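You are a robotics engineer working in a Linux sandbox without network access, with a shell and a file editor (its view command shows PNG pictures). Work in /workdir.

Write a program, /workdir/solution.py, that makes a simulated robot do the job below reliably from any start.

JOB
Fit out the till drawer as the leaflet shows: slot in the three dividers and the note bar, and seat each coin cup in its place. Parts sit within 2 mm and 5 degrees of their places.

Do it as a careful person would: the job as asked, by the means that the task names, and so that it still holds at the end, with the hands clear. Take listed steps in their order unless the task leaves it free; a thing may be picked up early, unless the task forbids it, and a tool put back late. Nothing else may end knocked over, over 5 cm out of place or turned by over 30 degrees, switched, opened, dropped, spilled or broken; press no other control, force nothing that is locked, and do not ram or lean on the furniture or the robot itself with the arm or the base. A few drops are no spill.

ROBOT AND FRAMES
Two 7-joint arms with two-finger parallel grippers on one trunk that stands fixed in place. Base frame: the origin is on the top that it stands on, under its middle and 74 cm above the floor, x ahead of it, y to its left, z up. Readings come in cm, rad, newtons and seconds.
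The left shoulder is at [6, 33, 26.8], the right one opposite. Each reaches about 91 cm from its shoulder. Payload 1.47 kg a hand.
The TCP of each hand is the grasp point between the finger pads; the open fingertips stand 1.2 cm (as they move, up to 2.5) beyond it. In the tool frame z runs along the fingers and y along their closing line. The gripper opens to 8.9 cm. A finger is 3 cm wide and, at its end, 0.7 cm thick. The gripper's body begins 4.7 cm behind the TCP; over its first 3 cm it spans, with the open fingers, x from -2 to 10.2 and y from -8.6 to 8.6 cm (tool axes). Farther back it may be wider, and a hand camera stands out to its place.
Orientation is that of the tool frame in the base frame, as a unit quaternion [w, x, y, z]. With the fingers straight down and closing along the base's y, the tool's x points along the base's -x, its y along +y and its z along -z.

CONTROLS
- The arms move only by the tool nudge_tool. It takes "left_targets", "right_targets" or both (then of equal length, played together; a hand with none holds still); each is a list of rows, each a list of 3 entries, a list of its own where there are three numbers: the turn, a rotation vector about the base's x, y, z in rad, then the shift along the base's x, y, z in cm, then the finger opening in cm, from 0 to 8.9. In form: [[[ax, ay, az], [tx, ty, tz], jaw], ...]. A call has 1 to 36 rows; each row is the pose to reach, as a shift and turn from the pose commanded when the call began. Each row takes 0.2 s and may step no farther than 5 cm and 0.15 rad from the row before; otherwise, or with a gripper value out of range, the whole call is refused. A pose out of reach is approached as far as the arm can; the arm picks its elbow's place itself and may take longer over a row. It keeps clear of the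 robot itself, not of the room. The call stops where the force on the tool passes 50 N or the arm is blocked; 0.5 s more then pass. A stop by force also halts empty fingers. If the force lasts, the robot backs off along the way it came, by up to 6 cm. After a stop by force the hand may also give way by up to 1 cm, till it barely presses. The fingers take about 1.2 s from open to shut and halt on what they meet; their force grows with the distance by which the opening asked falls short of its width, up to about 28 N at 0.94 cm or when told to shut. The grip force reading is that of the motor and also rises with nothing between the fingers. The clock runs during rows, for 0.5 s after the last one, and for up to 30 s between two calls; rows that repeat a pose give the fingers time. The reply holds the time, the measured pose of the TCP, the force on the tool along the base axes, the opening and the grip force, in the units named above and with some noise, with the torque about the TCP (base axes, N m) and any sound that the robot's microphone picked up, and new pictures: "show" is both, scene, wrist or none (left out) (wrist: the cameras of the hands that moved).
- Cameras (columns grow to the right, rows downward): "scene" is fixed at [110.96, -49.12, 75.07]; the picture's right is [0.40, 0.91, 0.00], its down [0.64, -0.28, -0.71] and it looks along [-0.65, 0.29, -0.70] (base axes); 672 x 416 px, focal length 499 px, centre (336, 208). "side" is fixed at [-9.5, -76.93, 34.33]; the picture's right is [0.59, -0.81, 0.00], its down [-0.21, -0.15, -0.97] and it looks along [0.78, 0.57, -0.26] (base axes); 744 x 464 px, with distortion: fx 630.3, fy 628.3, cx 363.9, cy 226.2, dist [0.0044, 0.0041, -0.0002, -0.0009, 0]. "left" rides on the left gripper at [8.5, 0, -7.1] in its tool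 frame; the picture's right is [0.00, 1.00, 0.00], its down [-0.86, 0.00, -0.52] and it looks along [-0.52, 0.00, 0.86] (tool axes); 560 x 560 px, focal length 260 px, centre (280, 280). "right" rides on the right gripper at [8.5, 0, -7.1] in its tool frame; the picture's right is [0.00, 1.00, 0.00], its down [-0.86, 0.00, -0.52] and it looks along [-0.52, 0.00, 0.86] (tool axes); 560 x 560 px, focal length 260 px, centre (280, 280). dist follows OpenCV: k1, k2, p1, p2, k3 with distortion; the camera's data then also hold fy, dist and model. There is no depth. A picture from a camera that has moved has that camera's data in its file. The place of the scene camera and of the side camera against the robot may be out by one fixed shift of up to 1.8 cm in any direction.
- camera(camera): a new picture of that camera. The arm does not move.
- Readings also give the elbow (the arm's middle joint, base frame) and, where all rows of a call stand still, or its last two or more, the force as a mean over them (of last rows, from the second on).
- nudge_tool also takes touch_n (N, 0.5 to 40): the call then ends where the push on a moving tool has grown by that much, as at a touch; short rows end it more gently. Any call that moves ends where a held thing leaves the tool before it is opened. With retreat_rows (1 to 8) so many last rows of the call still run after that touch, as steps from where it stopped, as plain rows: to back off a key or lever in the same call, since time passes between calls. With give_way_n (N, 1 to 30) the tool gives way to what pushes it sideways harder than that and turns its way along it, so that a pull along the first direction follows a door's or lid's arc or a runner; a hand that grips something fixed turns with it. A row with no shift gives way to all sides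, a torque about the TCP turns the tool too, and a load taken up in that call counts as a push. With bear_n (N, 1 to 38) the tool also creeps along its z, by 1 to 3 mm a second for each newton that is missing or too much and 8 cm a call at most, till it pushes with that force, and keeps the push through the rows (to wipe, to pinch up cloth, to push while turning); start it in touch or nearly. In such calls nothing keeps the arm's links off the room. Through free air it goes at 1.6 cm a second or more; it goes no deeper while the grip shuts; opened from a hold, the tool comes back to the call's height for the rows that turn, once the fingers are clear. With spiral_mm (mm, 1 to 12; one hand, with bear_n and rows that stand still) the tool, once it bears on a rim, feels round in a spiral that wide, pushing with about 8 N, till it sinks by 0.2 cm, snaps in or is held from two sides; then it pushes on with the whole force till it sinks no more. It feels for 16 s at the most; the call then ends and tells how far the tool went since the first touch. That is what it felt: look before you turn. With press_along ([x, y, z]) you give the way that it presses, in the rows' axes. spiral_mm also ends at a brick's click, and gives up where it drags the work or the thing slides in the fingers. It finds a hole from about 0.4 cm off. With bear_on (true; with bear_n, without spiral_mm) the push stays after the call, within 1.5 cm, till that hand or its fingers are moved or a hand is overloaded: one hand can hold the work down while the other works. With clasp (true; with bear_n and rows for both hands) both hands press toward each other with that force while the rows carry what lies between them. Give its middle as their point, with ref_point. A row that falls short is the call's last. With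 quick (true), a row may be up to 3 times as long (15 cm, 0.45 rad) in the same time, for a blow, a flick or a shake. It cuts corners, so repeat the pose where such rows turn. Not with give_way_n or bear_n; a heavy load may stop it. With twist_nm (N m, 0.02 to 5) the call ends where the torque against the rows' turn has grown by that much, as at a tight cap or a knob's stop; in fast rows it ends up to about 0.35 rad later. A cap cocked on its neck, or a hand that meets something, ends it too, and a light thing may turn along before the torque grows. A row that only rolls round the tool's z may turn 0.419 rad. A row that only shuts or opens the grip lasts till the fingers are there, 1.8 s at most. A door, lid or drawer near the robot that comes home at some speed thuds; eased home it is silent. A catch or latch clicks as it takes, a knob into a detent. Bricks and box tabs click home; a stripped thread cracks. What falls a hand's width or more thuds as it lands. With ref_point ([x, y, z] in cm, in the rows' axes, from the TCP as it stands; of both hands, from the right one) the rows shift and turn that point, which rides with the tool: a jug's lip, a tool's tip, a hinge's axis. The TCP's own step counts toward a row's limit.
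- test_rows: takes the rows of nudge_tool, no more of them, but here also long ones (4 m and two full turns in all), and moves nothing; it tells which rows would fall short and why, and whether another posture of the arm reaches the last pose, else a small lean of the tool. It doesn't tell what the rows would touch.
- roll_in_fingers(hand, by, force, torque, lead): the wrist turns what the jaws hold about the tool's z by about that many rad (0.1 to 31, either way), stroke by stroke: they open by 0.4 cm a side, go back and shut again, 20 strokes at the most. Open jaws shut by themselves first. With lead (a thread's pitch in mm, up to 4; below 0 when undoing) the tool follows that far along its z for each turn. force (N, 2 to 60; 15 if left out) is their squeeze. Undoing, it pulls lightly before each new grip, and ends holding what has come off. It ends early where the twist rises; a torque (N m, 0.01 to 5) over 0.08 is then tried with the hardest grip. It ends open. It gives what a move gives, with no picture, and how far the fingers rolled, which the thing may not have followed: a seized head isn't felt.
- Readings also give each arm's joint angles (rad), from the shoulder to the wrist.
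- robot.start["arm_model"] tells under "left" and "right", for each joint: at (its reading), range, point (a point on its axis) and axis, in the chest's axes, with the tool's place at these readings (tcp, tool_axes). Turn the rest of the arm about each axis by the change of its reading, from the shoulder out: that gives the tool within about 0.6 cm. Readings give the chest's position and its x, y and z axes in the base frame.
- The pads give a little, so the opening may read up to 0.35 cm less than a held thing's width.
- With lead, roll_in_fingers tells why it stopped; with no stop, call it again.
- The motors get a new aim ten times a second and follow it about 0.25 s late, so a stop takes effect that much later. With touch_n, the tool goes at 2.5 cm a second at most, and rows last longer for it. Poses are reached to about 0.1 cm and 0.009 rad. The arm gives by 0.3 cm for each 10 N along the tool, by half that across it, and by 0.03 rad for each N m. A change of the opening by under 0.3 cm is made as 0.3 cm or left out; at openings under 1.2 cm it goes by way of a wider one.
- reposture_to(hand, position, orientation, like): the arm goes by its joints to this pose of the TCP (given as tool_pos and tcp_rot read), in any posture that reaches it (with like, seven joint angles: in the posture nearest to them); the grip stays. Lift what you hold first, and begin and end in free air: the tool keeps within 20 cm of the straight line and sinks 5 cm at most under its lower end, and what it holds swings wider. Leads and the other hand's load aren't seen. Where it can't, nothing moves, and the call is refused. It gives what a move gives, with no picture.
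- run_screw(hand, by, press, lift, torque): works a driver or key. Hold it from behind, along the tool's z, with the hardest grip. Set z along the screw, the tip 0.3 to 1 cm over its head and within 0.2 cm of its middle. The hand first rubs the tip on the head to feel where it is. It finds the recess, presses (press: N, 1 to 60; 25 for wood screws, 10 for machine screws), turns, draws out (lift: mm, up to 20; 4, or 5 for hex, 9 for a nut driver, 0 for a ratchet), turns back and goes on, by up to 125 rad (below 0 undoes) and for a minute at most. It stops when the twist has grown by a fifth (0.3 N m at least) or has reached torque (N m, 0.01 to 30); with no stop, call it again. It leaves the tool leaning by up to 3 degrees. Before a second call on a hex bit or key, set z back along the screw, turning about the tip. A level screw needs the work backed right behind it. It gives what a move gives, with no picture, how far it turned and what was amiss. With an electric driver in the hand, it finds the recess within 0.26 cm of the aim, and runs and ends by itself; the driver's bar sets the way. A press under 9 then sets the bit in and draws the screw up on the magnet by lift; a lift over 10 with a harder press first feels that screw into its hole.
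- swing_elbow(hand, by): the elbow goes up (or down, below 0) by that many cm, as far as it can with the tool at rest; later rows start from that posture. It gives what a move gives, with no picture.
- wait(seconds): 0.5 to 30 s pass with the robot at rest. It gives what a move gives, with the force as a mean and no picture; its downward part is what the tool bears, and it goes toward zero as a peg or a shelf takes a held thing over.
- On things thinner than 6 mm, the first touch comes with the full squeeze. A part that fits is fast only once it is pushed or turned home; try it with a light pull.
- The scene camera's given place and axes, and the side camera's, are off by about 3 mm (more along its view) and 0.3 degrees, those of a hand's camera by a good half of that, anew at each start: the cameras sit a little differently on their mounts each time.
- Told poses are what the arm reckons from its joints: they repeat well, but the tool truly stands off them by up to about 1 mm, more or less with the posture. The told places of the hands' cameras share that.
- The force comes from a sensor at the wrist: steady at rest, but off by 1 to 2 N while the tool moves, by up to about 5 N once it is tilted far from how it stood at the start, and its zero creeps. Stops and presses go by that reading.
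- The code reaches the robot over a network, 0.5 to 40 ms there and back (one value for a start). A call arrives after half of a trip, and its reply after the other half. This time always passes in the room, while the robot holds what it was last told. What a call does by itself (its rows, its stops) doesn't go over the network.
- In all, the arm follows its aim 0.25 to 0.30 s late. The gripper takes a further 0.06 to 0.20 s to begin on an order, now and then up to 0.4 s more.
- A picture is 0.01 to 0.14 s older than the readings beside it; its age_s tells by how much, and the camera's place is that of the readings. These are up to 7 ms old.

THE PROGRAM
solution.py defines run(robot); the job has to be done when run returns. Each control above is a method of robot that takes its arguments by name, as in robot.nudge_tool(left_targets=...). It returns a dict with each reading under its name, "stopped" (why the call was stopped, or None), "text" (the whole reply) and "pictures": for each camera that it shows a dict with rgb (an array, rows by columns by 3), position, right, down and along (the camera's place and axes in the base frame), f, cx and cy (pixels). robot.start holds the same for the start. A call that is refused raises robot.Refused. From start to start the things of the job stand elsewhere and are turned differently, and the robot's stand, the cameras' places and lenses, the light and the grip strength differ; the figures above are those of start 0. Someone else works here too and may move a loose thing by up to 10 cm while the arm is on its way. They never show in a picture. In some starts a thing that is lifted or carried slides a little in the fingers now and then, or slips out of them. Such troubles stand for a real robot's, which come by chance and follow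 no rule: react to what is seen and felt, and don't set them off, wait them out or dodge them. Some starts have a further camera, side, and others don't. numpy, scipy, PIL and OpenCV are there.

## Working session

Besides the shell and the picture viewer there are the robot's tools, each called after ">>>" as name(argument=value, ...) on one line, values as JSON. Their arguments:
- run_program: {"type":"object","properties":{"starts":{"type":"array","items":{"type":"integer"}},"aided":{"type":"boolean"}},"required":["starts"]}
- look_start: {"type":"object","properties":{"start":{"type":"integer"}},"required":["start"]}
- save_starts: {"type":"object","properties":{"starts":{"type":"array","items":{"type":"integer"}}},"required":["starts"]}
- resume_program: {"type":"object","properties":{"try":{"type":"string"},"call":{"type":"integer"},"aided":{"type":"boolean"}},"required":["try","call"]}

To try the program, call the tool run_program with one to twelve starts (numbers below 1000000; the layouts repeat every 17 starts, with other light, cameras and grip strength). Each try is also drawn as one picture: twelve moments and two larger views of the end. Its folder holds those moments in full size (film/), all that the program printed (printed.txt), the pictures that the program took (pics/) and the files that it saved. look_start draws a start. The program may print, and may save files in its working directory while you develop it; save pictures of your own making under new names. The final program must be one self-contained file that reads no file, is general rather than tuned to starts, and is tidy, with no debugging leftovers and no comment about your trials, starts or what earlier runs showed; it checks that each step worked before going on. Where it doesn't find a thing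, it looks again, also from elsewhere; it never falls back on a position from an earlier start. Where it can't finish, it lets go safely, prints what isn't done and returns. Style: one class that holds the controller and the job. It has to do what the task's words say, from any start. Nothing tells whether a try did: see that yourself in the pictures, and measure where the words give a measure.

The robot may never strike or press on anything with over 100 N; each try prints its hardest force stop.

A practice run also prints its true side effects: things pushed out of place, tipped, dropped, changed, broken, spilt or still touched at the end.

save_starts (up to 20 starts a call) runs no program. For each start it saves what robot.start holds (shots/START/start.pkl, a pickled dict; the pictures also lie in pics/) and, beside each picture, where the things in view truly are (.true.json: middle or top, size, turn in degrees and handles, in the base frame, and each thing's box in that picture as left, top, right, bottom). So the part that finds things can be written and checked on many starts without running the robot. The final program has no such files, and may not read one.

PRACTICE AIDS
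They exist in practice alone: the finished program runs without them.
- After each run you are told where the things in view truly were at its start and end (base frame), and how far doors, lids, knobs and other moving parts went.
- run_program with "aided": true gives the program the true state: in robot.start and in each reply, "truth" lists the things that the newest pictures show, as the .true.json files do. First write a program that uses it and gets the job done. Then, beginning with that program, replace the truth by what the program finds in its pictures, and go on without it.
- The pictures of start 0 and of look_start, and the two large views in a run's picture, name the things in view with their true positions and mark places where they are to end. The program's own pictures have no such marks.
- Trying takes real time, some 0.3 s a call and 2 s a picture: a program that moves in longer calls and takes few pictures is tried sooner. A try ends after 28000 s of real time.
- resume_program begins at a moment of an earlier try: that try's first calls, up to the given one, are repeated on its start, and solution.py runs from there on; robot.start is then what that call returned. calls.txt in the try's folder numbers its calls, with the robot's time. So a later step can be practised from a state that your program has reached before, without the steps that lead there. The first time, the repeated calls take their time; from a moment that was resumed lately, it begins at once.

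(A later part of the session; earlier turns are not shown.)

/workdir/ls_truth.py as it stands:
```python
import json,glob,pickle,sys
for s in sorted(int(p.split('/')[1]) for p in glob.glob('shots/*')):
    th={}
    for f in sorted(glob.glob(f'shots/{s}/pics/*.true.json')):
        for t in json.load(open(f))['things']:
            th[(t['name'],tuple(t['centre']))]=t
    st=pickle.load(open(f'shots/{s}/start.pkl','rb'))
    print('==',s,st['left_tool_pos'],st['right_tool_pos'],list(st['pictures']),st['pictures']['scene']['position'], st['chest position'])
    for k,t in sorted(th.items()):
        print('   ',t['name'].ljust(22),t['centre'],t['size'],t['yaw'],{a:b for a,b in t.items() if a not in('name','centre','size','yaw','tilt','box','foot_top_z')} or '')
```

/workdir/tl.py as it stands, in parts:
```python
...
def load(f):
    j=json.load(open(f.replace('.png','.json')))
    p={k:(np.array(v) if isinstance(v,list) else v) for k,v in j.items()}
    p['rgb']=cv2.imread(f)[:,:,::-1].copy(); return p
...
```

```bash
cd /workdir; ls -la; ls src runs shots; wc -l src/*
```

```text
total 92
drwxr-xr-x  8 agent agent  4096 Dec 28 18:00 .
drwxr-xr-x 22 root  root   4096 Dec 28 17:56 ..
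-rw-r--r--  1 agent agent  1851 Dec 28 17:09 base.py
-rw-r--r--  1 agent agent   666 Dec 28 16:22 ls_truth.py
-rw-r--r--  1 agent agent   544 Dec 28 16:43 mont.py
drwxr-xr-x  2 agent agent  4096 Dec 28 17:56 pics
drwxr-xr-x 17 agent agent  4096 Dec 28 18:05 runs
drwxr-xr-x 21 agent agent  4096 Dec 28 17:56 shots
-rw-r--r--  1 agent agent 26266 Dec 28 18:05 solution.py
drwxr-xr-x  2 agent agent  4096 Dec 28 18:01 src
drwxr-xr-x  3 agent agent  4096 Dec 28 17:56 start0
-rw-r--r--  1 agent agent  1726 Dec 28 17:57 t1.py
-rw-r--r--  1 agent agent  1182 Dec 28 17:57 t2.py
-rw-r--r--  1 agent agent  1656 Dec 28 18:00 t3.py
-rw-r--r--  1 agent agent  1240 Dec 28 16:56 tl.py
drwxr-xr-x  2 agent agent  4096 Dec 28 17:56 v
runs:
002_start0
003_start0
004_start1
004_start10
004_start11
004_start12
004_start14
004_start15
004_start16
004_start2
004_start25
004_start3
004_start5
004_start7
005_start25

shots:
0
1
10
11
12
13
14
15
16
17
18
19
2
3
4
5
6
7
9

src:
a_geometry.py
b_vision.py
c_search.py
d_motion.py
  198 src/a_geometry.py
  154 src/b_vision.py
   64 src/c_search.py
   88 src/d_motion.py
  504 total
```

```bash
cd /workdir; cat src/a_geometry.py src/b_vision.py
```

```text
"""Fit out the till drawer: coin divider, two note dividers, note bar, then the three coin cups.

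Every thing has a model of edges and boxes. Its pose is found by fitting the edges to the pictures
of the hand cameras. The right hand does the work and the left hand lends a second view.
Lengths are in cm, angles in rad, and poses are 4 x 4 matrices in the base frame.
"""
from itertools import product
from types import SimpleNamespace

import cv2
import numpy as np
from scipy.spatial import cKDTree
from scipy.spatial.transform import Rotation

# The drawer's frame: origin on the table under its middle, x to the right, y away from the knob.
OUTER_X, OUTER_Y, INNER_X, INNER_Y = 12.27, 11.97, 11.4, 11.1
RIM_Z, FLOOR_Z = 5.6, 0.6
GROOVE_DEPTH, PLAY = 0.4, 0.05
NOTE_X, COIN_Y, BAR_Y, CUP_Y = 3.9, -5.2, 4.0, -8.3
CUP_X = {"red": -7.8, "yellow": 0.0, "blue": 7.8}

# A part's frame: origin under its middle, z up, and y the line along which the jaws close on it.
DIVIDER_HEIGHT, DIVIDER_HALF, NOTCH_DEPTH = 4.5, 0.3, 0.8
BAR_HEIGHT, BAR_HALF = 1.8, 0.6
CUP_HALF_X, CUP_HALF_Y, CUP_RIM, CUP_WALL = 2.75, 3.55, 3.5, 0.25
TAB_TOP, TAB_HALF = 4.8, 0.235

CAMERA_IN_TOOL = np.array([8.5, 0.0, -7.0])
JAW_OPEN = 8.9
UP = np.array([0.0, 0.0, 1.0])


# ---------------------------------------------------------------------------------------- poses

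def make_pose(shift=(0, 0, 0), turn=(0, 0, 0)):
    pose = np.eye(4)
    pose[:3, :3] = Rotation.from_rotvec(turn).as_matrix()
    pose[:3, 3] = shift
    return pose


def inverse(pose):
    result = np.eye(4)
    result[:3, :3] = pose[:3, :3].T
    result[:3, 3] = -pose[:3, 3] @ pose[:3, :3]
    return result


def transform(pose, points):
    return np.asarray(points, float) @ pose[:3, :3].T + pose[:3, 3]


def moved(pose, shift=(0, 0, 0), turn=(0, 0, 0)):
    """The pose shifted, and turned about its own origin, in base axes."""
    result = make_pose(turn=turn) @ pose
    result[:3, 3] = pose[:3, 3] + shift
    return result


def difference(goal, start):
    """The shift and the turn, in base axes, that lead from start to goal."""
    turn = Rotation.from_matrix(goal[:3, :3] @ start[:3, :3].T).as_rotvec()
    return goal[:3, 3] - start[:3, 3], turn


def offset(pose, reference):
    """Shift and turn of a pose in the reference's own axes, as six numbers."""
    return np.concatenate(difference(inverse(reference) @ pose, np.eye(4)))


def unit(vectors):
    return vectors / np.maximum(np.linalg.norm(vectors, axis=-1, keepdims=True), 1e-9)


def wrap(angle):
    return (angle + np.pi) % (2 * np.pi) - np.pi


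def heading(vector):
    return np.arctan2(vector[1], vector[0])


def hand_pose(position, yaw, lean=0.0):
    """Fingers down, the camera looking along the heading yaw, the fingertips leaning that way."""
    return make_pose(position, (0, 0, yaw)) @ make_pose(turn=(0, np.pi - lean, 0))


def viewing_pose(camera_position, yaw, lean=0.0):
    return hand_pose(camera_position, yaw, lean) @ make_pose(-CAMERA_IN_TOOL)


# --------------------------------------------------------------------------------------- shapes

def outline(points):
    return list(zip(points, points[1:] + points[:1]))


def rectangle(half_x, half_y, z):
    return [(-half_x, -half_y, z), (half_x, -half_y, z), (half_x, half_y, z), (-half_x, half_y, z)]


def prism_edges(profile, half):
    """Edges of an outline in x and z that is drawn out along y."""
    near, far = ([(x, y, z) for x, z in profile] for y in (-half, half))
    return outline(near) + outline(far) + list(zip(near, far))


def wall_boxes(outer_x, outer_y, inner_x, inner_y, floor, rim):
    boxes = [((-outer_x, -outer_y, 0), (outer_x, outer_y, floor))]
    for side in (-1, 1):
        boxes.append(((side * inner_x, -outer_y, 0), (side * outer_x, outer_y, rim)))
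        boxes.append(((-outer_x, side * inner_y, 0), (outer_x, side * outer_y, rim)))
    return boxes


def make_shape(edges, boxes):
    boxes = np.sort(np.array(boxes, float), axis=1)
    low, high = boxes[:, 0].min(0), boxes[:, 1].max(0)
    dots = np.concatenate([np.linspace(a, b, 2 + int(np.linalg.norm(np.subtract(b, a)) / 0.7)) for a, b in edges])
    return SimpleNamespace(edges=np.array(edges, float), boxes=boxes, low=low, high=high, dots=dots,
                           middle=(low + high) / 2, corners=np.array(list(product(*zip(low, high)))))


def slat_shape(length, half, height, cuts=()):
    """A slat with cuts (x, half width, lower and upper end of the wood left), ordered along x."""
    spans, x = [], -length / 2
    for middle, width, low, high in cuts:
        spans += [(x, middle - width, 0, height), (middle - width, middle + width, low, high)]
        x = middle + width
    spans.append((x, length / 2, 0, height))
    profile = [(x, low) for a, b, low, _ in spans for x in (a, b)]
    profile += [(x, high) for a, b, _, high in spans[::-1] for x in (b, a)]
    profile = [point for point in profile if profile.count(point) == 1]
    return make_shape(prism_edges(profile, half),
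                      [((a, -half, low), (b, half, high)) for a, b, low, high in spans])


def drawer_shape():
    narrow, wide = DIVIDER_HALF + PLAY, BAR_HALF + PLAY
    edges = outline(rectangle(OUTER_X, OUTER_Y, RIM_Z))
    edges += list(zip(rectangle(OUTER_X, OUTER_Y, FLOOR_Z), rectangle(OUTER_X, OUTER_Y, RIM_Z)))
    boxes = wall_boxes(OUTER_X, OUTER_Y, INNER_X + GROOVE_DEPTH, INNER_Y + GROOVE_DEPTH, FLOOR_Z, RIM_Z)
    boxes.append(((-1.1, -OUTER_Y - 2, 1.7), (1.1, -OUTER_Y, 3.9)))
    walls = (([0, 1, 2], INNER_X, INNER_Y, ((-NOTE_X, narrow), (NOTE_X, narrow))),
             ([1, 0, 2], INNER_Y, INNER_X, ((COIN_Y, narrow), (BAR_Y, wide))))
    for (axes, end, distance, grooves), side in product(walls, (-1, 1)):
        face, back = side * distance, side * (distance + GROOVE_DEPTH)
        lips = [middle + way * width for middle, width in grooves for way in (-1, 1)]
        lands = list(zip([-end] + lips[1::2], lips[::2] + [end]))
        lines = [((a, face, RIM_Z), (b, face, RIM_Z)) for a, b in lands]
        lines += [((a, back, RIM_Z), (b, back, RIM_Z)) for a, b in zip(lips[::2], lips[1::2])]
        lines += [((a, face, RIM_Z), (a, back, RIM_Z)) for a in lips]
        lines += [((a, face, RIM_Z), (a, face, FLOOR_Z + 0.5)) for a in lips]
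        edges += list(np.array(lines)[..., axes])
        boxes += list(np.array([((a, face, 0), (b, back, RIM_Z)) for a, b in lands])[..., axes])
    return make_shape(edges, boxes)


def cup_shape():
    inner_x, inner_y, shoulder = CUP_HALF_X - CUP_WALL, CUP_HALF_Y - CUP_WALL, CUP_RIM - 0.18
    tab = [(-inner_x, 0.1), (-inner_x, shoulder), (-1.6, shoulder), (-1.2, TAB_TOP)]
    tab += [(-x, z) for x, z in tab[::-1]]
    edges = [(a, b) for a, b in prism_edges(tab, TAB_HALF) if min(abs(a[0]), abs(b[0])) < inner_x]
    edges += outline(rectangle(CUP_HALF_X, CUP_HALF_Y, CUP_RIM)) + outline(rectangle(inner_x, inner_y, CUP_RIM))
    edges += outline(rectangle(CUP_HALF_X, CUP_HALF_Y, 0))
    boxes = wall_boxes(CUP_HALF_X, CUP_HALF_Y, inner_x, inner_y, CUP_WALL, CUP_RIM)
    boxes += [((-inner_x, -TAB_HALF, 0), (inner_x, TAB_HALF, shoulder)),
              ((-1.2, -TAB_HALF, 0), (1.2, TAB_HALF, TAB_TOP))]
    return make_shape(edges, boxes)


def fingertip_reach(jaw):
    """How far the fingertips stand beyond the TCP at this opening."""
    return np.interp(jaw, (0, 2.5, 5, 7, JAW_OPEN), (2.4, 2.45, 2.25, 1.85, 1.2))


def gripper_boxes(jaw):
    """The hand as boxes in the tool frame; the camera is the last of them."""
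    tip, boxes = fingertip_reach(jaw), []
    for side in (-1, 1):
        pad = side * jaw / 2
        for half, thick, upper, lower in ((1.65, 0.75, tip - 1.7, tip), (1.65, 1.3, tip - 4.0, tip - 1.7),
                                          (2.0, 2.2, tip - 5.2, tip - 4.0), (2.0, 4.6, -7.0, tip - 5.2)):
            boxes.append(((-half, pad, upper), (half, pad + side * thick, lower)))
    boxes += [((-4.0, -6.0, -25.0), (4.0, 6.0, -5.0)), ((4.0, -2.5, -12.0), (10.2, 2.5, -4.7))]
    return np.sort(np.array(boxes), axis=1)


DRAWER = drawer_shape()
CUP = cup_shape()
COIN_DIVIDER = slat_shape(23.5, DIVIDER_HALF, DIVIDER_HEIGHT,
                          [(x, DIVIDER_HALF + PLAY, 0, DIVIDER_HEIGHT / 2) for x in (-NOTE_X, NOTE_X)])
NOTE_DIVIDER = slat_shape(22.9, DIVIDER_HALF, DIVIDER_HEIGHT,
                          [(COIN_Y, DIVIDER_HALF + PLAY, DIVIDER_HEIGHT / 2, DIVIDER_HEIGHT),
                           (BAR_Y, BAR_HALF + PLAY, 0, DIVIDER_HEIGHT - NOTCH_DEPTH)])
NOTE_BAR = slat_shape(23.5, BAR_HALF, BAR_HEIGHT)


# ------------------------------------------------------------------------------------- pictures

def make_view(picture, mount, hands, slack):
    """A picture with its camera.

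    The camera truly stands at told @ mount.pose @ sway: the mount's error is shared by all the
    camera's pictures, and the sway is the arm's error in this one, of about the size of slack.
    hands lists the (pose, boxes) of the grippers that may hide things.
    """
    told = make_pose(picture["position"])
    told[:3, :3] = Rotation.from_matrix(np.stack([picture[k] for k in ("right", "down", "along")], 1)).as_matrix()
    return SimpleNamespace(rgb=cv2.GaussianBlur(np.asarray(picture["rgb"], np.float32), (0, 0), 0.6),
                           focal=picture["f"], centre=np.array([picture["cx"], picture["cy"]]) - 0.5,
                           told=told, mount=mount, sway=np.eye(4), hands=hands, slack=slack)


def camera_pose(view):
    return view.told @ view.mount.pose @ view.sway


def project(view, points):
    local = transform(inverse(camera_pose(view)), points)
    return view.centre + view.focal * local[..., :2] / np.maximum(local[..., 2:], 1e-3)


def point_at_height(view, pixel, z):
    camera = camera_pose(view)
    ray = camera[:3, :3] @ np.append((pixel - view.centre) / view.focal, 1)
    return camera[:3, 3] + ray * (z - camera[2, 3]) / min(ray[2], -1e-3)


def sample(image, pixels):
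    """The image's values at a grid (rows, columns, 2) of pixel positions."""
    pixels = np.clip(pixels, -1e4, 1e4).astype(np.float32)
    return cv2.remap(image, pixels, None, cv2.INTER_CUBIC, borderMode=cv2.BORDER_REPLICATE)


def in_sight(view, points, solids):
    """Which points lie in the picture with none of the solids, (pose, boxes), in front of them."""
    pixels = project(view, points)
    seen = np.all((pixels > 3) & (pixels < np.array(view.rgb.shape[1::-1]) - 4), axis=1)
    eye = camera_pose(view)[:3, 3]
    for grow, group in ((0.1, view.hands), (-0.004, solids)):
        for pose, boxes in group:
            start = transform(inverse(pose), eye)
            rays = transform(inverse(pose), points[seen]) - start + 1e-9
            enter, leave = 0.0, 1.0
            for axis in range(3):
                a = (boxes[:, 0, axis] - grow - start[axis]) / rays[:, axis, None]
                b = (boxes[:, 1, axis] + grow - start[axis]) / rays[:, axis, None]
                enter, leave = np.maximum(enter, np.minimum(a, b)), np.minimum(leave, np.maximum(a, b))
            seen[seen] = ~np.any(enter < leave, axis=1)
    return seen


def solids_of(things):
    return [(thing.pose, thing.shape.boxes) for thing in things]


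def edge_points(view, thing, others):
    """Points along the thing's edges that the view can show, a few pixels apart."""
    edges = thing.shape.edges
    ends = project(view, transform(thing.pose, edges))
    lengths = np.linalg.norm(ends[:, 1] - ends[:, 0], axis=1)
    counts = np.minimum(np.ceil((lengths - 3) / 4), 120).astype(int).clip(0)
    edge = np.repeat(np.arange(len(edges)), counts)
    share = np.concatenate([(np.arange(n) + 1) / (n + 1) for n in counts])[:, None]
    along = edges[edge, 1] - edges[edge, 0]
    local = edges[edge, 0] + share * along
    seen = in_sight(view, transform(thing.pose, local), solids_of([thing, *others]))
    local, along, edge = local[seen], along[seen], edge[seen]
    pixels = project(view, transform(thing.pose, local))
    tangent = unit(project(view, transform(thing.pose, local + 0.01 * unit(along))) - pixels)
    normal = tangent[:, ::-1] * (1, -1)
    a, b = cKDTree(pixels).query_pairs(4.0, output_type="ndarray").T
    gap = np.abs(np.sum((pixels[a] - pixels[b]) * normal[a], axis=1))
    merged = (edge[a] != edge[b]) & (np.abs(np.sum(normal[a] * normal[b], axis=1)) > 0.9) & (gap < 2.8)
    crowded = np.zeros(len(pixels), bool)
    crowded[a[merged]] = crowded[b[merged]] = True
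    return SimpleNamespace(local=local, pixels=pixels, tangent=tangent, normal=normal, edge=edge, crowded=crowded)


def edge_misses(view, points, reach):
    """For each point: how far along its normal the picture's edge lies (nan if none), and its contrast."""
    steps = np.arange(-reach - 1, reach + 1.01, 0.5)
    line = points.pixels[:, None] + steps[:, None] * points.normal[:, None]
    before, middle, after = (sample(view.rgb, line + k * points.tangent[:, None]) for k in (-1, 0, 1))
    profile = (before + middle + after) / 3
    across = np.linalg.norm(profile[:, 2:] - profile[:, :-2], axis=2)
    askew = np.linalg.norm(after - before, axis=2)[:, 2:-2] / 2
    left, peak, right = across[:, :-2], across[:, 1:-1], across[:, 2:]
    noise = 3.0 + 0.02 * profile[:, 2:-2].mean(axis=2)
    valid = (peak >= left) & (peak > right) & (peak > noise) & (askew < 0.6 * peak)
    merit = valid * np.sqrt(peak) * np.exp(-(steps[2:-2] / reach) ** 2)
    best = np.arange(len(merit)), merit.argmax(axis=1)
    vertex = 0.25 * (right[best] - left[best]) / np.maximum(2 * peak[best] - left[best] - right[best], 1e-6)
    return np.where(valid[best], steps[2:-2][best[1]] + vertex, np.nan), peak[best]


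def fit(views, loose, others=(), reaches=(6, 4, 3, 2, 1.5, 1.5), calibrate=False):
    """Move things until their edges lie on those in the pictures.

    loose lists (thing, spread): how far the thing may be off its present pose, as six numbers in
    its own axes. The others only hide edges. The views' sway is fitted along, and with calibrate
    also the mount of the first view's camera.
    """
    things = [thing for thing, _ in loose]
    unknowns = [(thing, "pose", thing.pose, spread) for thing, spread in loose]
    unknowns += [(view, "sway", np.eye(4), np.repeat([view.slack, view.slack / 40], 3)) for view in views]
    if calibrate:
        unknowns.append((views[0].mount, "pose", np.eye(4), np.repeat([0.2, 0.005], 3)))
    stiffness = 1 / np.concatenate([spread for *_, spread in unknowns]) ** 2
    for reach in reaches:
        matrix = np.diag(stiffness)
        pull = -stiffness * np.concatenate([offset(getattr(o, name), prior) for o, name, prior, _ in unknowns])
        for (i, thing), (j, view) in product(enumerate(things), enumerate(views)):
            points = edge_points(view, thing, [t for t in (*things, *others) if t is not thing])
            if not len(points.local):
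                continue
            miss, contrast = edge_misses(view, points, reach)
            relative = inverse(camera_pose(view)) @ thing.pose
            seen = transform(relative, points.local)
            slope = np.c_[points.normal, -np.sum(points.normal * seen[:, :2], axis=1) / seen[:, 2]]
            slope *= view.focal / seen[:, 2:]
            own = slope @ relative[:3, :3]
            rows = np.zeros((len(miss), len(unknowns), 6))
            rows[:, i] = np.c_[own, np.cross(points.local, own)]
            rows[:, len(things) + j] = -np.c_[slope, np.cross(seen, slope)]
            if calibrate and view.mount is views[0].mount:
                rows[:, -1] = rows[:, len(things) + j]
            rows = rows.reshape(len(miss), -1)
            weight = np.isfinite(miss) * np.where(points.crowded, 0.1, 1.0) * np.minimum(contrast / 20, 1)
            miss = np.nan_to_num(miss)
            weight /= (1 + (miss / (0.4 * reach)) ** 2) ** 2
            weight /= 0.1 + 0.01 * np.bincount(points.edge)[points.edge]
            matrix += rows.T @ (rows * weight[:, None])
            pull += rows.T @ (weight * miss)
        for (owner, name, _, _), step in zip(unknowns, np.linalg.solve(matrix, pull).reshape(-1, 6)):
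            setattr(owner, name, getattr(owner, name) @ make_pose(step[:3], step[3:]))


def agreement(views, thing, others=()):
    """The share of the thing's edges that the pictures bear out; short edges count nearly as long ones."""
    found = total = 0.0
    for view in views:
        points = edge_points(view, thing, [t for t in others if t is not thing])
        if len(points.local):
            miss, _ = edge_misses(view, points, 1.5)
            weight = np.where(points.crowded, 0.3, 1.0) / np.sqrt(np.bincount(points.edge)[points.edge])
            found += weight[np.abs(miss) < np.where(points.crowded, 1.6, 0.9)].sum()
            total += weight.sum()
    return found / (total + 1.0)
```

```bash
cd /workdir; cat src/c_search.py src/d_motion.py; cat t1.py t3.py
```

```text
def pictured_plane(view, z, centre, half, cell):
    """The picture laid onto a square of the level plane at height z: its colours, points and what is in sight."""
    steps = np.arange(-half, half, cell)
    points = np.stack([*np.meshgrid(steps + centre[0], steps + centre[1]), np.full((len(steps),) * 2, z)], -1)
    seen = in_sight(view, points.reshape(-1, 3), ()).reshape(points.shape[:2])
    return sample(view.rgb, project(view, points)), points, seen


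def outline_matches(view, shape, rest, level, centre, half, count, cell=0.25):
    """The likeliest poses of a shape that rests like rest, by its edges in the level plane at that height."""
    edges = transform(rest, shape.edges)
    edges = edges[np.all(np.abs(edges[..., 2] - level) < 0.2, axis=1), :, :2]
    radius = np.linalg.norm(edges, axis=2).max()
    image, points, seen = pictured_plane(view, level, centre, half + radius, cell)
    gradient = np.stack([cv2.Sobel(image, cv2.CV_32F, *order) / 8 for order in ((1, 0), (0, 1))], -1)
    energy = np.sum(gradient ** 2, axis=(2, 3)) + 1e-6
    strength = cv2.erode(seen.astype(np.float32), None) * energy / (energy + 40)
    reach = int(radius / cell) + 2
    best, best_yaw = np.zeros_like(strength), np.zeros_like(strength)
    lengths = np.abs(edges[:, 1] - edges[:, 0])
    for yaw in np.arange(0, np.pi, min(0.35 / radius, 0.1)):
        axes = np.array([[np.cos(yaw), np.sin(yaw)], [-np.sin(yaw), np.cos(yaw)]], np.float32)
        score = 0
        for axis in (0, 1):
            stencil = np.zeros((2 * reach + 1,) * 2, np.uint8)
            lines = (edges[lengths.argmax(axis=1) == axis] @ axes / cell + reach) * 16
            cv2.polylines(stencil, np.int32(lines.round()), False, 255, 1, cv2.LINE_AA, 4)
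            square = np.sum(np.tensordot(gradient, axes[1 - axis], 1) ** 2, axis=2) / energy
            stencil = stencil.astype(np.float32) * lengths[:, axis].sum() / max(stencil.sum(), 1)
            score += cv2.filter2D(strength * square ** 4, -1, stencil, borderType=cv2.BORDER_CONSTANT)
        best_yaw[score > best] = yaw
        best = np.maximum(best, score)
    poses = []
    for _ in range(count):
        peak = np.unravel_index(best.argmax(), best.shape)
        poses.append(make_pose((*points[peak][:2], 0), best_yaw[peak] * UP) @ rest)
        apart = np.abs(transform(inverse(make_pose(points[peak], best_yaw[peak] * UP)), points))
        best[(apart[..., 0] < radius / 2) & (apart[..., 1] < 0.7)] = 0
    return poses


def colour_names(rgb):
    """For each colour, the cup colour that it is: an index into CUP_X, or -1."""
    hue, saturation, value = np.moveaxis(cv2.cvtColor(np.float32(rgb).clip(0, 255), cv2.COLOR_RGB2HSV), -1, 0)
    red = ((hue < 11) | (hue > 340)) & (saturation > 0.5)
    yellow = (hue > 42) & (hue < 70) & (saturation > 0.5)
    blue = (hue > 200) & (hue < 245) & (saturation > 0.52)
    return np.select([value < 18, red, yellow, blue], [-1, 0, 1, 2], -1)


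def surface_colours(views, thing, others):
    """The colours that the pictures show on the middles of the thing's larger faces."""
    points = []
    for low, high in thing.shape.boxes:
        for axis in range(3):
            if np.all(np.delete(high - low, axis) > 1.0):
                shares = [(-0.001, 1.001) if k == axis else (0.2, 0.4, 0.6, 0.8) for k in range(3)]
                points += [low + share * (high - low) for share in np.array(list(product(*shares)))]
    points = transform(thing.pose, points)
    solids = solids_of([thing, *(t for t in others if t is not thing)])
    return np.concatenate([sample(view.rgb, project(view, points)[None])[0][in_sight(view, points, solids)]
                           for view in views])


# ------------------------------------------------------------------------------------ the robot

class TillFitter:
    """Controls the robot and does the job. A step that goes wrong raises RuntimeError."""

    def __init__(self, robot):
        self.robot = robot
        self.reading = robot.start
        self.shoulder = {hand: np.add(robot.start["chest position"], robot.start["arm_model"][hand]["point"][0])
                         for hand in ("left", "right")}
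        self.jaw = dict.fromkeys(self.shoulder, JAW_OPEN)
        self.mount = {hand: SimpleNamespace(pose=np.eye(4), gain=np.ones(3)) for hand in self.shoulder}
        self.held = {}
        self.drawer = None
        self.parts = []

    # ---- moving

    def tool(self, hand="right"):
        w, x, y, z = self.reading[hand + "_tcp_rot"]
        return make_pose(self.reading[hand + "_tool_pos"], Rotation.from_quat([x, y, z, w]).as_rotvec())

    def width(self, hand="right"):
        return self.reading[hand + "_width"]

    def nudge(self, rows, hand="right", **options):
        """Play rows of (shift, turn). Tells whether they ran to their end, and notices a lost part."""
        targets = [[np.asarray(turn, float).tolist(), np.asarray(shift, float).tolist(), float(self.jaw[hand])]
                   for shift, turn in rows]
        self.reading = self.robot.nudge_tool(**{hand + "_targets": targets}, **options)
        for holder, hold in list(self.held.items()):
            if self.width(holder) < hold.width - 0.25:
                del self.held[holder]
                hold.part.known = False
                raise RuntimeError(f"the {hold.part.name} slipped out of the fingers")
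            hold.part.pose = self.tool(holder) @ hold.grip
        return self.reading["stopped"] is None

    def wrist_roll(self, pose, hand="right"):
        """Roughly the last joint's angle at this pose."""
        return wrap(np.pi - self.yaw(pose) + heading(pose[:3, 3] - self.shoulder[hand]))

    @staticmethod
    def yaw(pose):
        """The heading in which the camera looks once the tool's lean is taken out."""
        w, _, _, z = np.roll(Rotation.from_matrix(pose[:3, :3] @ np.diag([-1, 1, -1])).as_quat(), 1)
        return 2 * np.arctan2(z, w)

    def path(self, start, goal, hand, step):
        """Poses along the straight way, which turns the way round that the wrist allows."""
        swing = wrap(heading(goal[:3, 3] - self.shoulder[hand]) - heading(start[:3, 3] - self.shoulder[hand]))
        spin = self.wrist_roll(start, hand) - self.wrist_roll(goal, hand) + swing
        shift, lean = difference(moved(goal, turn=-spin * UP), start)
        count = int(np.ceil(max(np.linalg.norm(shift) / step, (abs(spin) + np.linalg.norm(lean)) / 0.13, 1)))
        return [moved(moved(start, shift * share, lean * share), turn=spin * share * UP)
                for share in np.arange(1, count + 1) / count]

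    def follow(self, poses, hand="right", **options):
        """Go through the poses. Tells whether nothing stopped the hand."""
        base = self.tool(hand)
        for first in range(0, len(poses), 22):
            batch = poses[first:first + 22]
            if not self.nudge([difference(pose, base) for pose in batch], hand, **options):
                return False
            base = batch[-1]
        return True

    def move(self, *goals, hand="right", step=3.5):
        """Go through free air by way of the goals."""
        poses = [self.tool(hand)]
        for goal in goals:
            poses += self.path(poses[-1], goal, hand, step)
        free = self.follow(poses[1:] + poses[-1:], hand)
        shift, turn = difference(goals[-1], self.tool(hand))
        if not free or np.linalg.norm(shift) > 0.8 or np.linalg.norm(turn) > 0.04:
            raise RuntimeError(f"the {hand} hand did not get to {goals[-1][:3, 3].round(1)}")

    def set_jaw(self, opening, hand="right"):
        self.jaw[hand] = opening
        self.nudge([(np.zeros(3), np.zeros(3))], hand)

    # ---- looking

    def look(self, hand="right", slack=0.04):
        picture = self.robot.camera(camera=hand)["pictures"][hand]
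        hands = [(self.tool(h), gripper_boxes(self.width(h))[:-1 if h == hand else None]) for h in self.shoulder]
        return make_view(picture, self.mount[hand], hands, slack)

exec(open('src/a_geometry.py').read()+open('src/b_vision.py').read())
import tl,time
np.set_printoptions(precision=3,suppress=True,linewidth=160)
NS=SimpleNamespace
import pickle
LOG={r:[list(x['pictures'].values())[0] for x in pickle.load(open(f'runs/{r}/log.pkl','rb'))] for r in ('002_start0','003_start0')}
mount=NS(pose=np.eye(4))
def lv(run,n,jaw):
    p=LOG[run][n]; v=make_view(p,mount,[],0.04)
    c=np.eye(4); c[:3,:3]=np.array([[0,1,0],[-.856,0,-.517],[-.517,0,.856]]).T; c[:3,3]=CAMERA_IN_TOOL
    v.hands=[(v.told@inverse(c),gripper_boxes(jaw)[:-1])]; return v
def draw(v,things,s=2):
    im=cv2.resize(v.rgb[:,:,::-1].astype(np.uint8),None,fx=s,fy=s,interpolation=cv2.INTER_CUBIC)
    for t in things:
        P=edge_points(v,t,[o for o in things if o is not t])
        if not len(P.local): continue
        m,c=edge_misses(v,P,1.5)
        for p,mm,cr in zip(P.pixels,m,P.crowded):
            cv2.circle(im,tuple((((p+.5)*s-.5)*16).astype(int).tolist()),16,(255,200,0) if cr else (0,255,0) if abs(mm)<.9 else (0,0,255),-1,cv2.LINE_AA,4)
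    return im

def setup():
    V=[lv('003_start0',n,0) for n in range(2,10)]+[lv('003_start0',n,2.4) for n in (10,11,12)]+[lv('002_start0',n,8.9) for n in (1,2,3,4,5,12,13,14,15,16,17,18)]
    d=np.radians
    T=lambda s,p,y:NS(shape=s,pose=make_pose(p,(0,0,d(y))))
    th=[T(DRAWER,(54.9,-17,0),-1),T(COIN_DIVIDER,(27,-21.8,.6),96),T(NOTE_DIVIDER,(22.7,-22.2,.6),96),T(NOTE_DIVIDER,(31.3,-21.3,.6),-84),T(NOTE_BAR,(35.7,-20.8,2.6),96),T(CUP,(82.4,-12.1,1.2),50),T(CUP,(75.1,-31.6,1.2),161),T(CUP,(77.8,-21,1.2),91)]
    board=NS(shape=make_shape([((0,0,0),(1,0,0))],[((-9.25,-13.25,0),(9.25,13.25,1.7))]),pose=make_pose((29.2,-21.5,0),(0,0,d(6))))
    return V,th,board
exec(open('t1.py').read()+open('src/c_search.py').read())
V,th,board=setup()
def show(t): return f"{t.pose[:3,3]} {Rotation.from_matrix(t.pose[:3,:3]).as_euler('xyz',True).round(1)}"
v=V[0]; t0=time.time()
for p in outline_matches(v,DRAWER,np.eye(4),RIM_Z,(55,-18),20,3):
    for k in range(4):
        t=NS(shape=DRAWER,pose=p@make_pose(turn=k*np.pi/2*UP)); fit([v],[(t,[1,1,.1,.003,.003,.1])],reaches=(4,3,2,1.5))
        print(show(t),agreement([v],t).round(2)); v.sway=np.eye(4)
print(time.time()-t0)
vs=[V[9],V[8]]
for name,sh,z in (('coin',COIN_DIVIDER,.55),('note',NOTE_DIVIDER,.55),('bar',NOTE_BAR,2.55)):
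    t0=time.time()
    for p in outline_matches(vs[0],sh,make_pose((0,0,z)),z+sh.high[2],(28,-21),14,6):
        for k in range(2 if name=='note' else 1):
            t=NS(shape=sh,pose=p@make_pose(turn=k*np.pi*UP)); fit(vs,[(t,[1,1,.2,.02,.01,.1])],[th[0],board],reaches=(4,3,2,1.5))
            print(name,show(t),agreement(vs,t,[th[0],board]).round(2),np.median(surface_colours(vs,t,[th[0],board]),0))
            for v in vs: v.sway=np.eye(4)
    print(time.time()-t0)
import glob
ims=[]
for s in (0,1,2,3,4,5,6,7,9,10,11,12,13,14,15,16,17,18,19):
  for c in ('right','left'):
    im=cv2.imread(f'shots/{s}/pics/000_{c}.png'); n=colour_names(cv2.GaussianBlur(im[:,:,::-1].astype(np.float32),(0,0),.6))
    for k,col in enumerate(((255,0,255),(0,255,0),(255,255,0))): im[n==k]=col
    if c=='right' and s in (5,10,12,15,11,4) or c=='left' and s in (0,1,2,3,6,7,9,13,14,16,17,18): ims.append(im[60:480])
cv2.imwrite('v/a.jpg',cv2.resize(np.vstack([np.hstack(ims[i:i+6]) for i in (0,6,12)]),None,fx=.58,fy=.58,interpolation=cv2.INTER_AREA))
```

```bash
cd /workdir; ls runs/004_start1 runs/003_start0; cat > sv.py <<'E'
import pickle,sys,cv2,numpy as np
s=sys.argv[1]
V=pickle.load(open(f'runs/004_start{s}/log.pkl','rb'))
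ims=[v.rgb[:,:,::-1] for v in V]
cv2.imwrite('v/a.jpg',np.vstack([np.hstack(ims[i:i+3]) for i in (0,3,6)]),[1,90])
print(V[0].__dict__.keys())
E
python sv.py 1; python ls_truth.py | head -30; tail -30 runs/004_start1/printed.txt | cut -c1-300
```

```text
runs/003_start0:
calls.txt
film.png
log.pkl
printed.txt
solution.py

runs/004_start1:
calls.txt
film
film.png
log.pkl
pics
printed.txt
solution.py
dict_keys(['rgb', 'focal', 'centre', 'told', 'mount', 'sway', 'hands', 'slack'])
== 0 [38.97, -3.27, 30.51] [45.41, -45.21, 26.87] ['scene', 'right', 'left', 'side'] [110.96 -49.12  75.07] [-0.0, 0.01, 26.77]
    birch note divider     [22.7, -22.2, 2.9] [22.9, 0.6, 4.5] 96.0 
    birch note divider     [31.3, -21.3, 2.9] [22.9, 0.6, 4.5] -84.0 
    blue coin cup          [77.8, -21.0, 3.6] [7.1, 5.5, 4.8] 1.0 
    divider parts board    [29.2, -21.5, 1.3] [18.5, 26.5, 2.6] 6.0 
    red coin cup           [82.4, -12.1, 3.6] [7.1, 5.5, 4.8] -40.0 
    till drawer            [54.9, -18.0, 2.8] [24.6, 26.0, 5.6] -1.0 
    till drawer leaflet    [55.3, 13.0, 13.3] [42.0, 19.3, 26.5] -3.0 
    walnut coin divider    [27.0, -21.8, 2.9] [23.5, 0.6, 4.5] 96.0 
    walnut note bar        [35.7, -20.8, 3.5] [23.5, 1.2, 1.8] 96.0 
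    yellow coin cup        [75.1, -31.6, 3.6] [7.1, 5.5, 4.8] 71.0 
== 1 [46.29, -1.54, 30.92] [45.46, -45.19, 27.86] ['scene', 'right', 'left', 'side'] [112.65 -52.2   70.2 ] [-0.01, 0.01, 26.8]
    birch note divider     [22.8, -23.7, 2.9] [22.9, 0.6, 4.5] 98.0 
    birch note divider     [31.3, -22.5, 2.9] [22.9, 0.6, 4.5] -82.0 
    blue coin cup          [73.3, -22.5, 3.6] [7.1, 5.5, 4.8] -21.0 
    divider parts board    [29.2, -22.8, 1.3] [18.5, 26.5, 2.6] 8.0 
    red coin cup           [79.1, -9.2, 3.6] [7.1, 5.5, 4.8] -167.0 
    till drawer            [54.5, -15.0, 2.8] [24.6, 26.0, 5.6] 0.0 
    till drawer leaflet    [59.0, 14.1, 13.3] [42.0, 19.3, 26.5] -10.0 
    walnut coin divider    [27.0, -23.1, 2.9] [23.5, 0.6, 4.5] 98.0 
    walnut note bar        [35.7, -21.9, 3.5] [23.5, 1.2, 1.8] 98.0 
    yellow coin cup        [77.1, -37.3, 3.1] [7.1, 5.5, 4.8] 9.0 
== 2 [46.21, 2.49, 35.64] [42.33, -48.12, 26.64] ['scene', 'right', 'left', 'side'] [120.29 -54.84  63.32] [0.01, -0.01, 26.79]
    birch note divider     [23.2, -23.6, 2.9] [22.9, 0.6, 4.5] 94.0 
    birch note divider     [31.8, -23.0, 2.9] [22.9, 0.6, 4.5] -86.0 
    blue coin cup          [78.4, -22.6, 3.6] [7.1, 5.5, 4.8] 2.0 
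    divider parts board    [29.7, -23.1, 1.3] [18.5, 26.5, 2.6] 4.0 
    red coin cup           [81.6, -12.8, 3.6] [7.1, 5.5, 4.8] 130.0 
    till drawer            [55.0, -15.0, 2.8] [24.6, 26.0, 5.6] -4.0 
    till drawer leaflet    [57.1, 13.7, 13.3] [42.0, 19.3, 26.5] 3.0 
[0.126, 0.215, 0.176, 1.716, -0.04, 1.218, 0.311]
[0.035, 0.211, 0.33, 1.906, -0.079, 1.038, -1.175]
[0.23, 0.164, 0.038, 1.953, -0.005, 1.025, 1.847]
[0.34, -0.815, 0.101, 2.812, 0.077, 1.145, 1.944]
[0.714, -0.717, -0.225, 2.773, -0.173, 1.08, 0.627]
[0.574, 0.459, -0.475, 1.592, 0.223, 1.145, 0.051]
[0.45, 0.726, -0.421, 1.302, 0.302, 0.929, 0.009]
[0.382, 0.948, -0.6, 0.831, 0.478, 1.47, 1.518]
[0.443, 0.045, 0.312, 1.99, -0.141, 0.883, -2.66]
```

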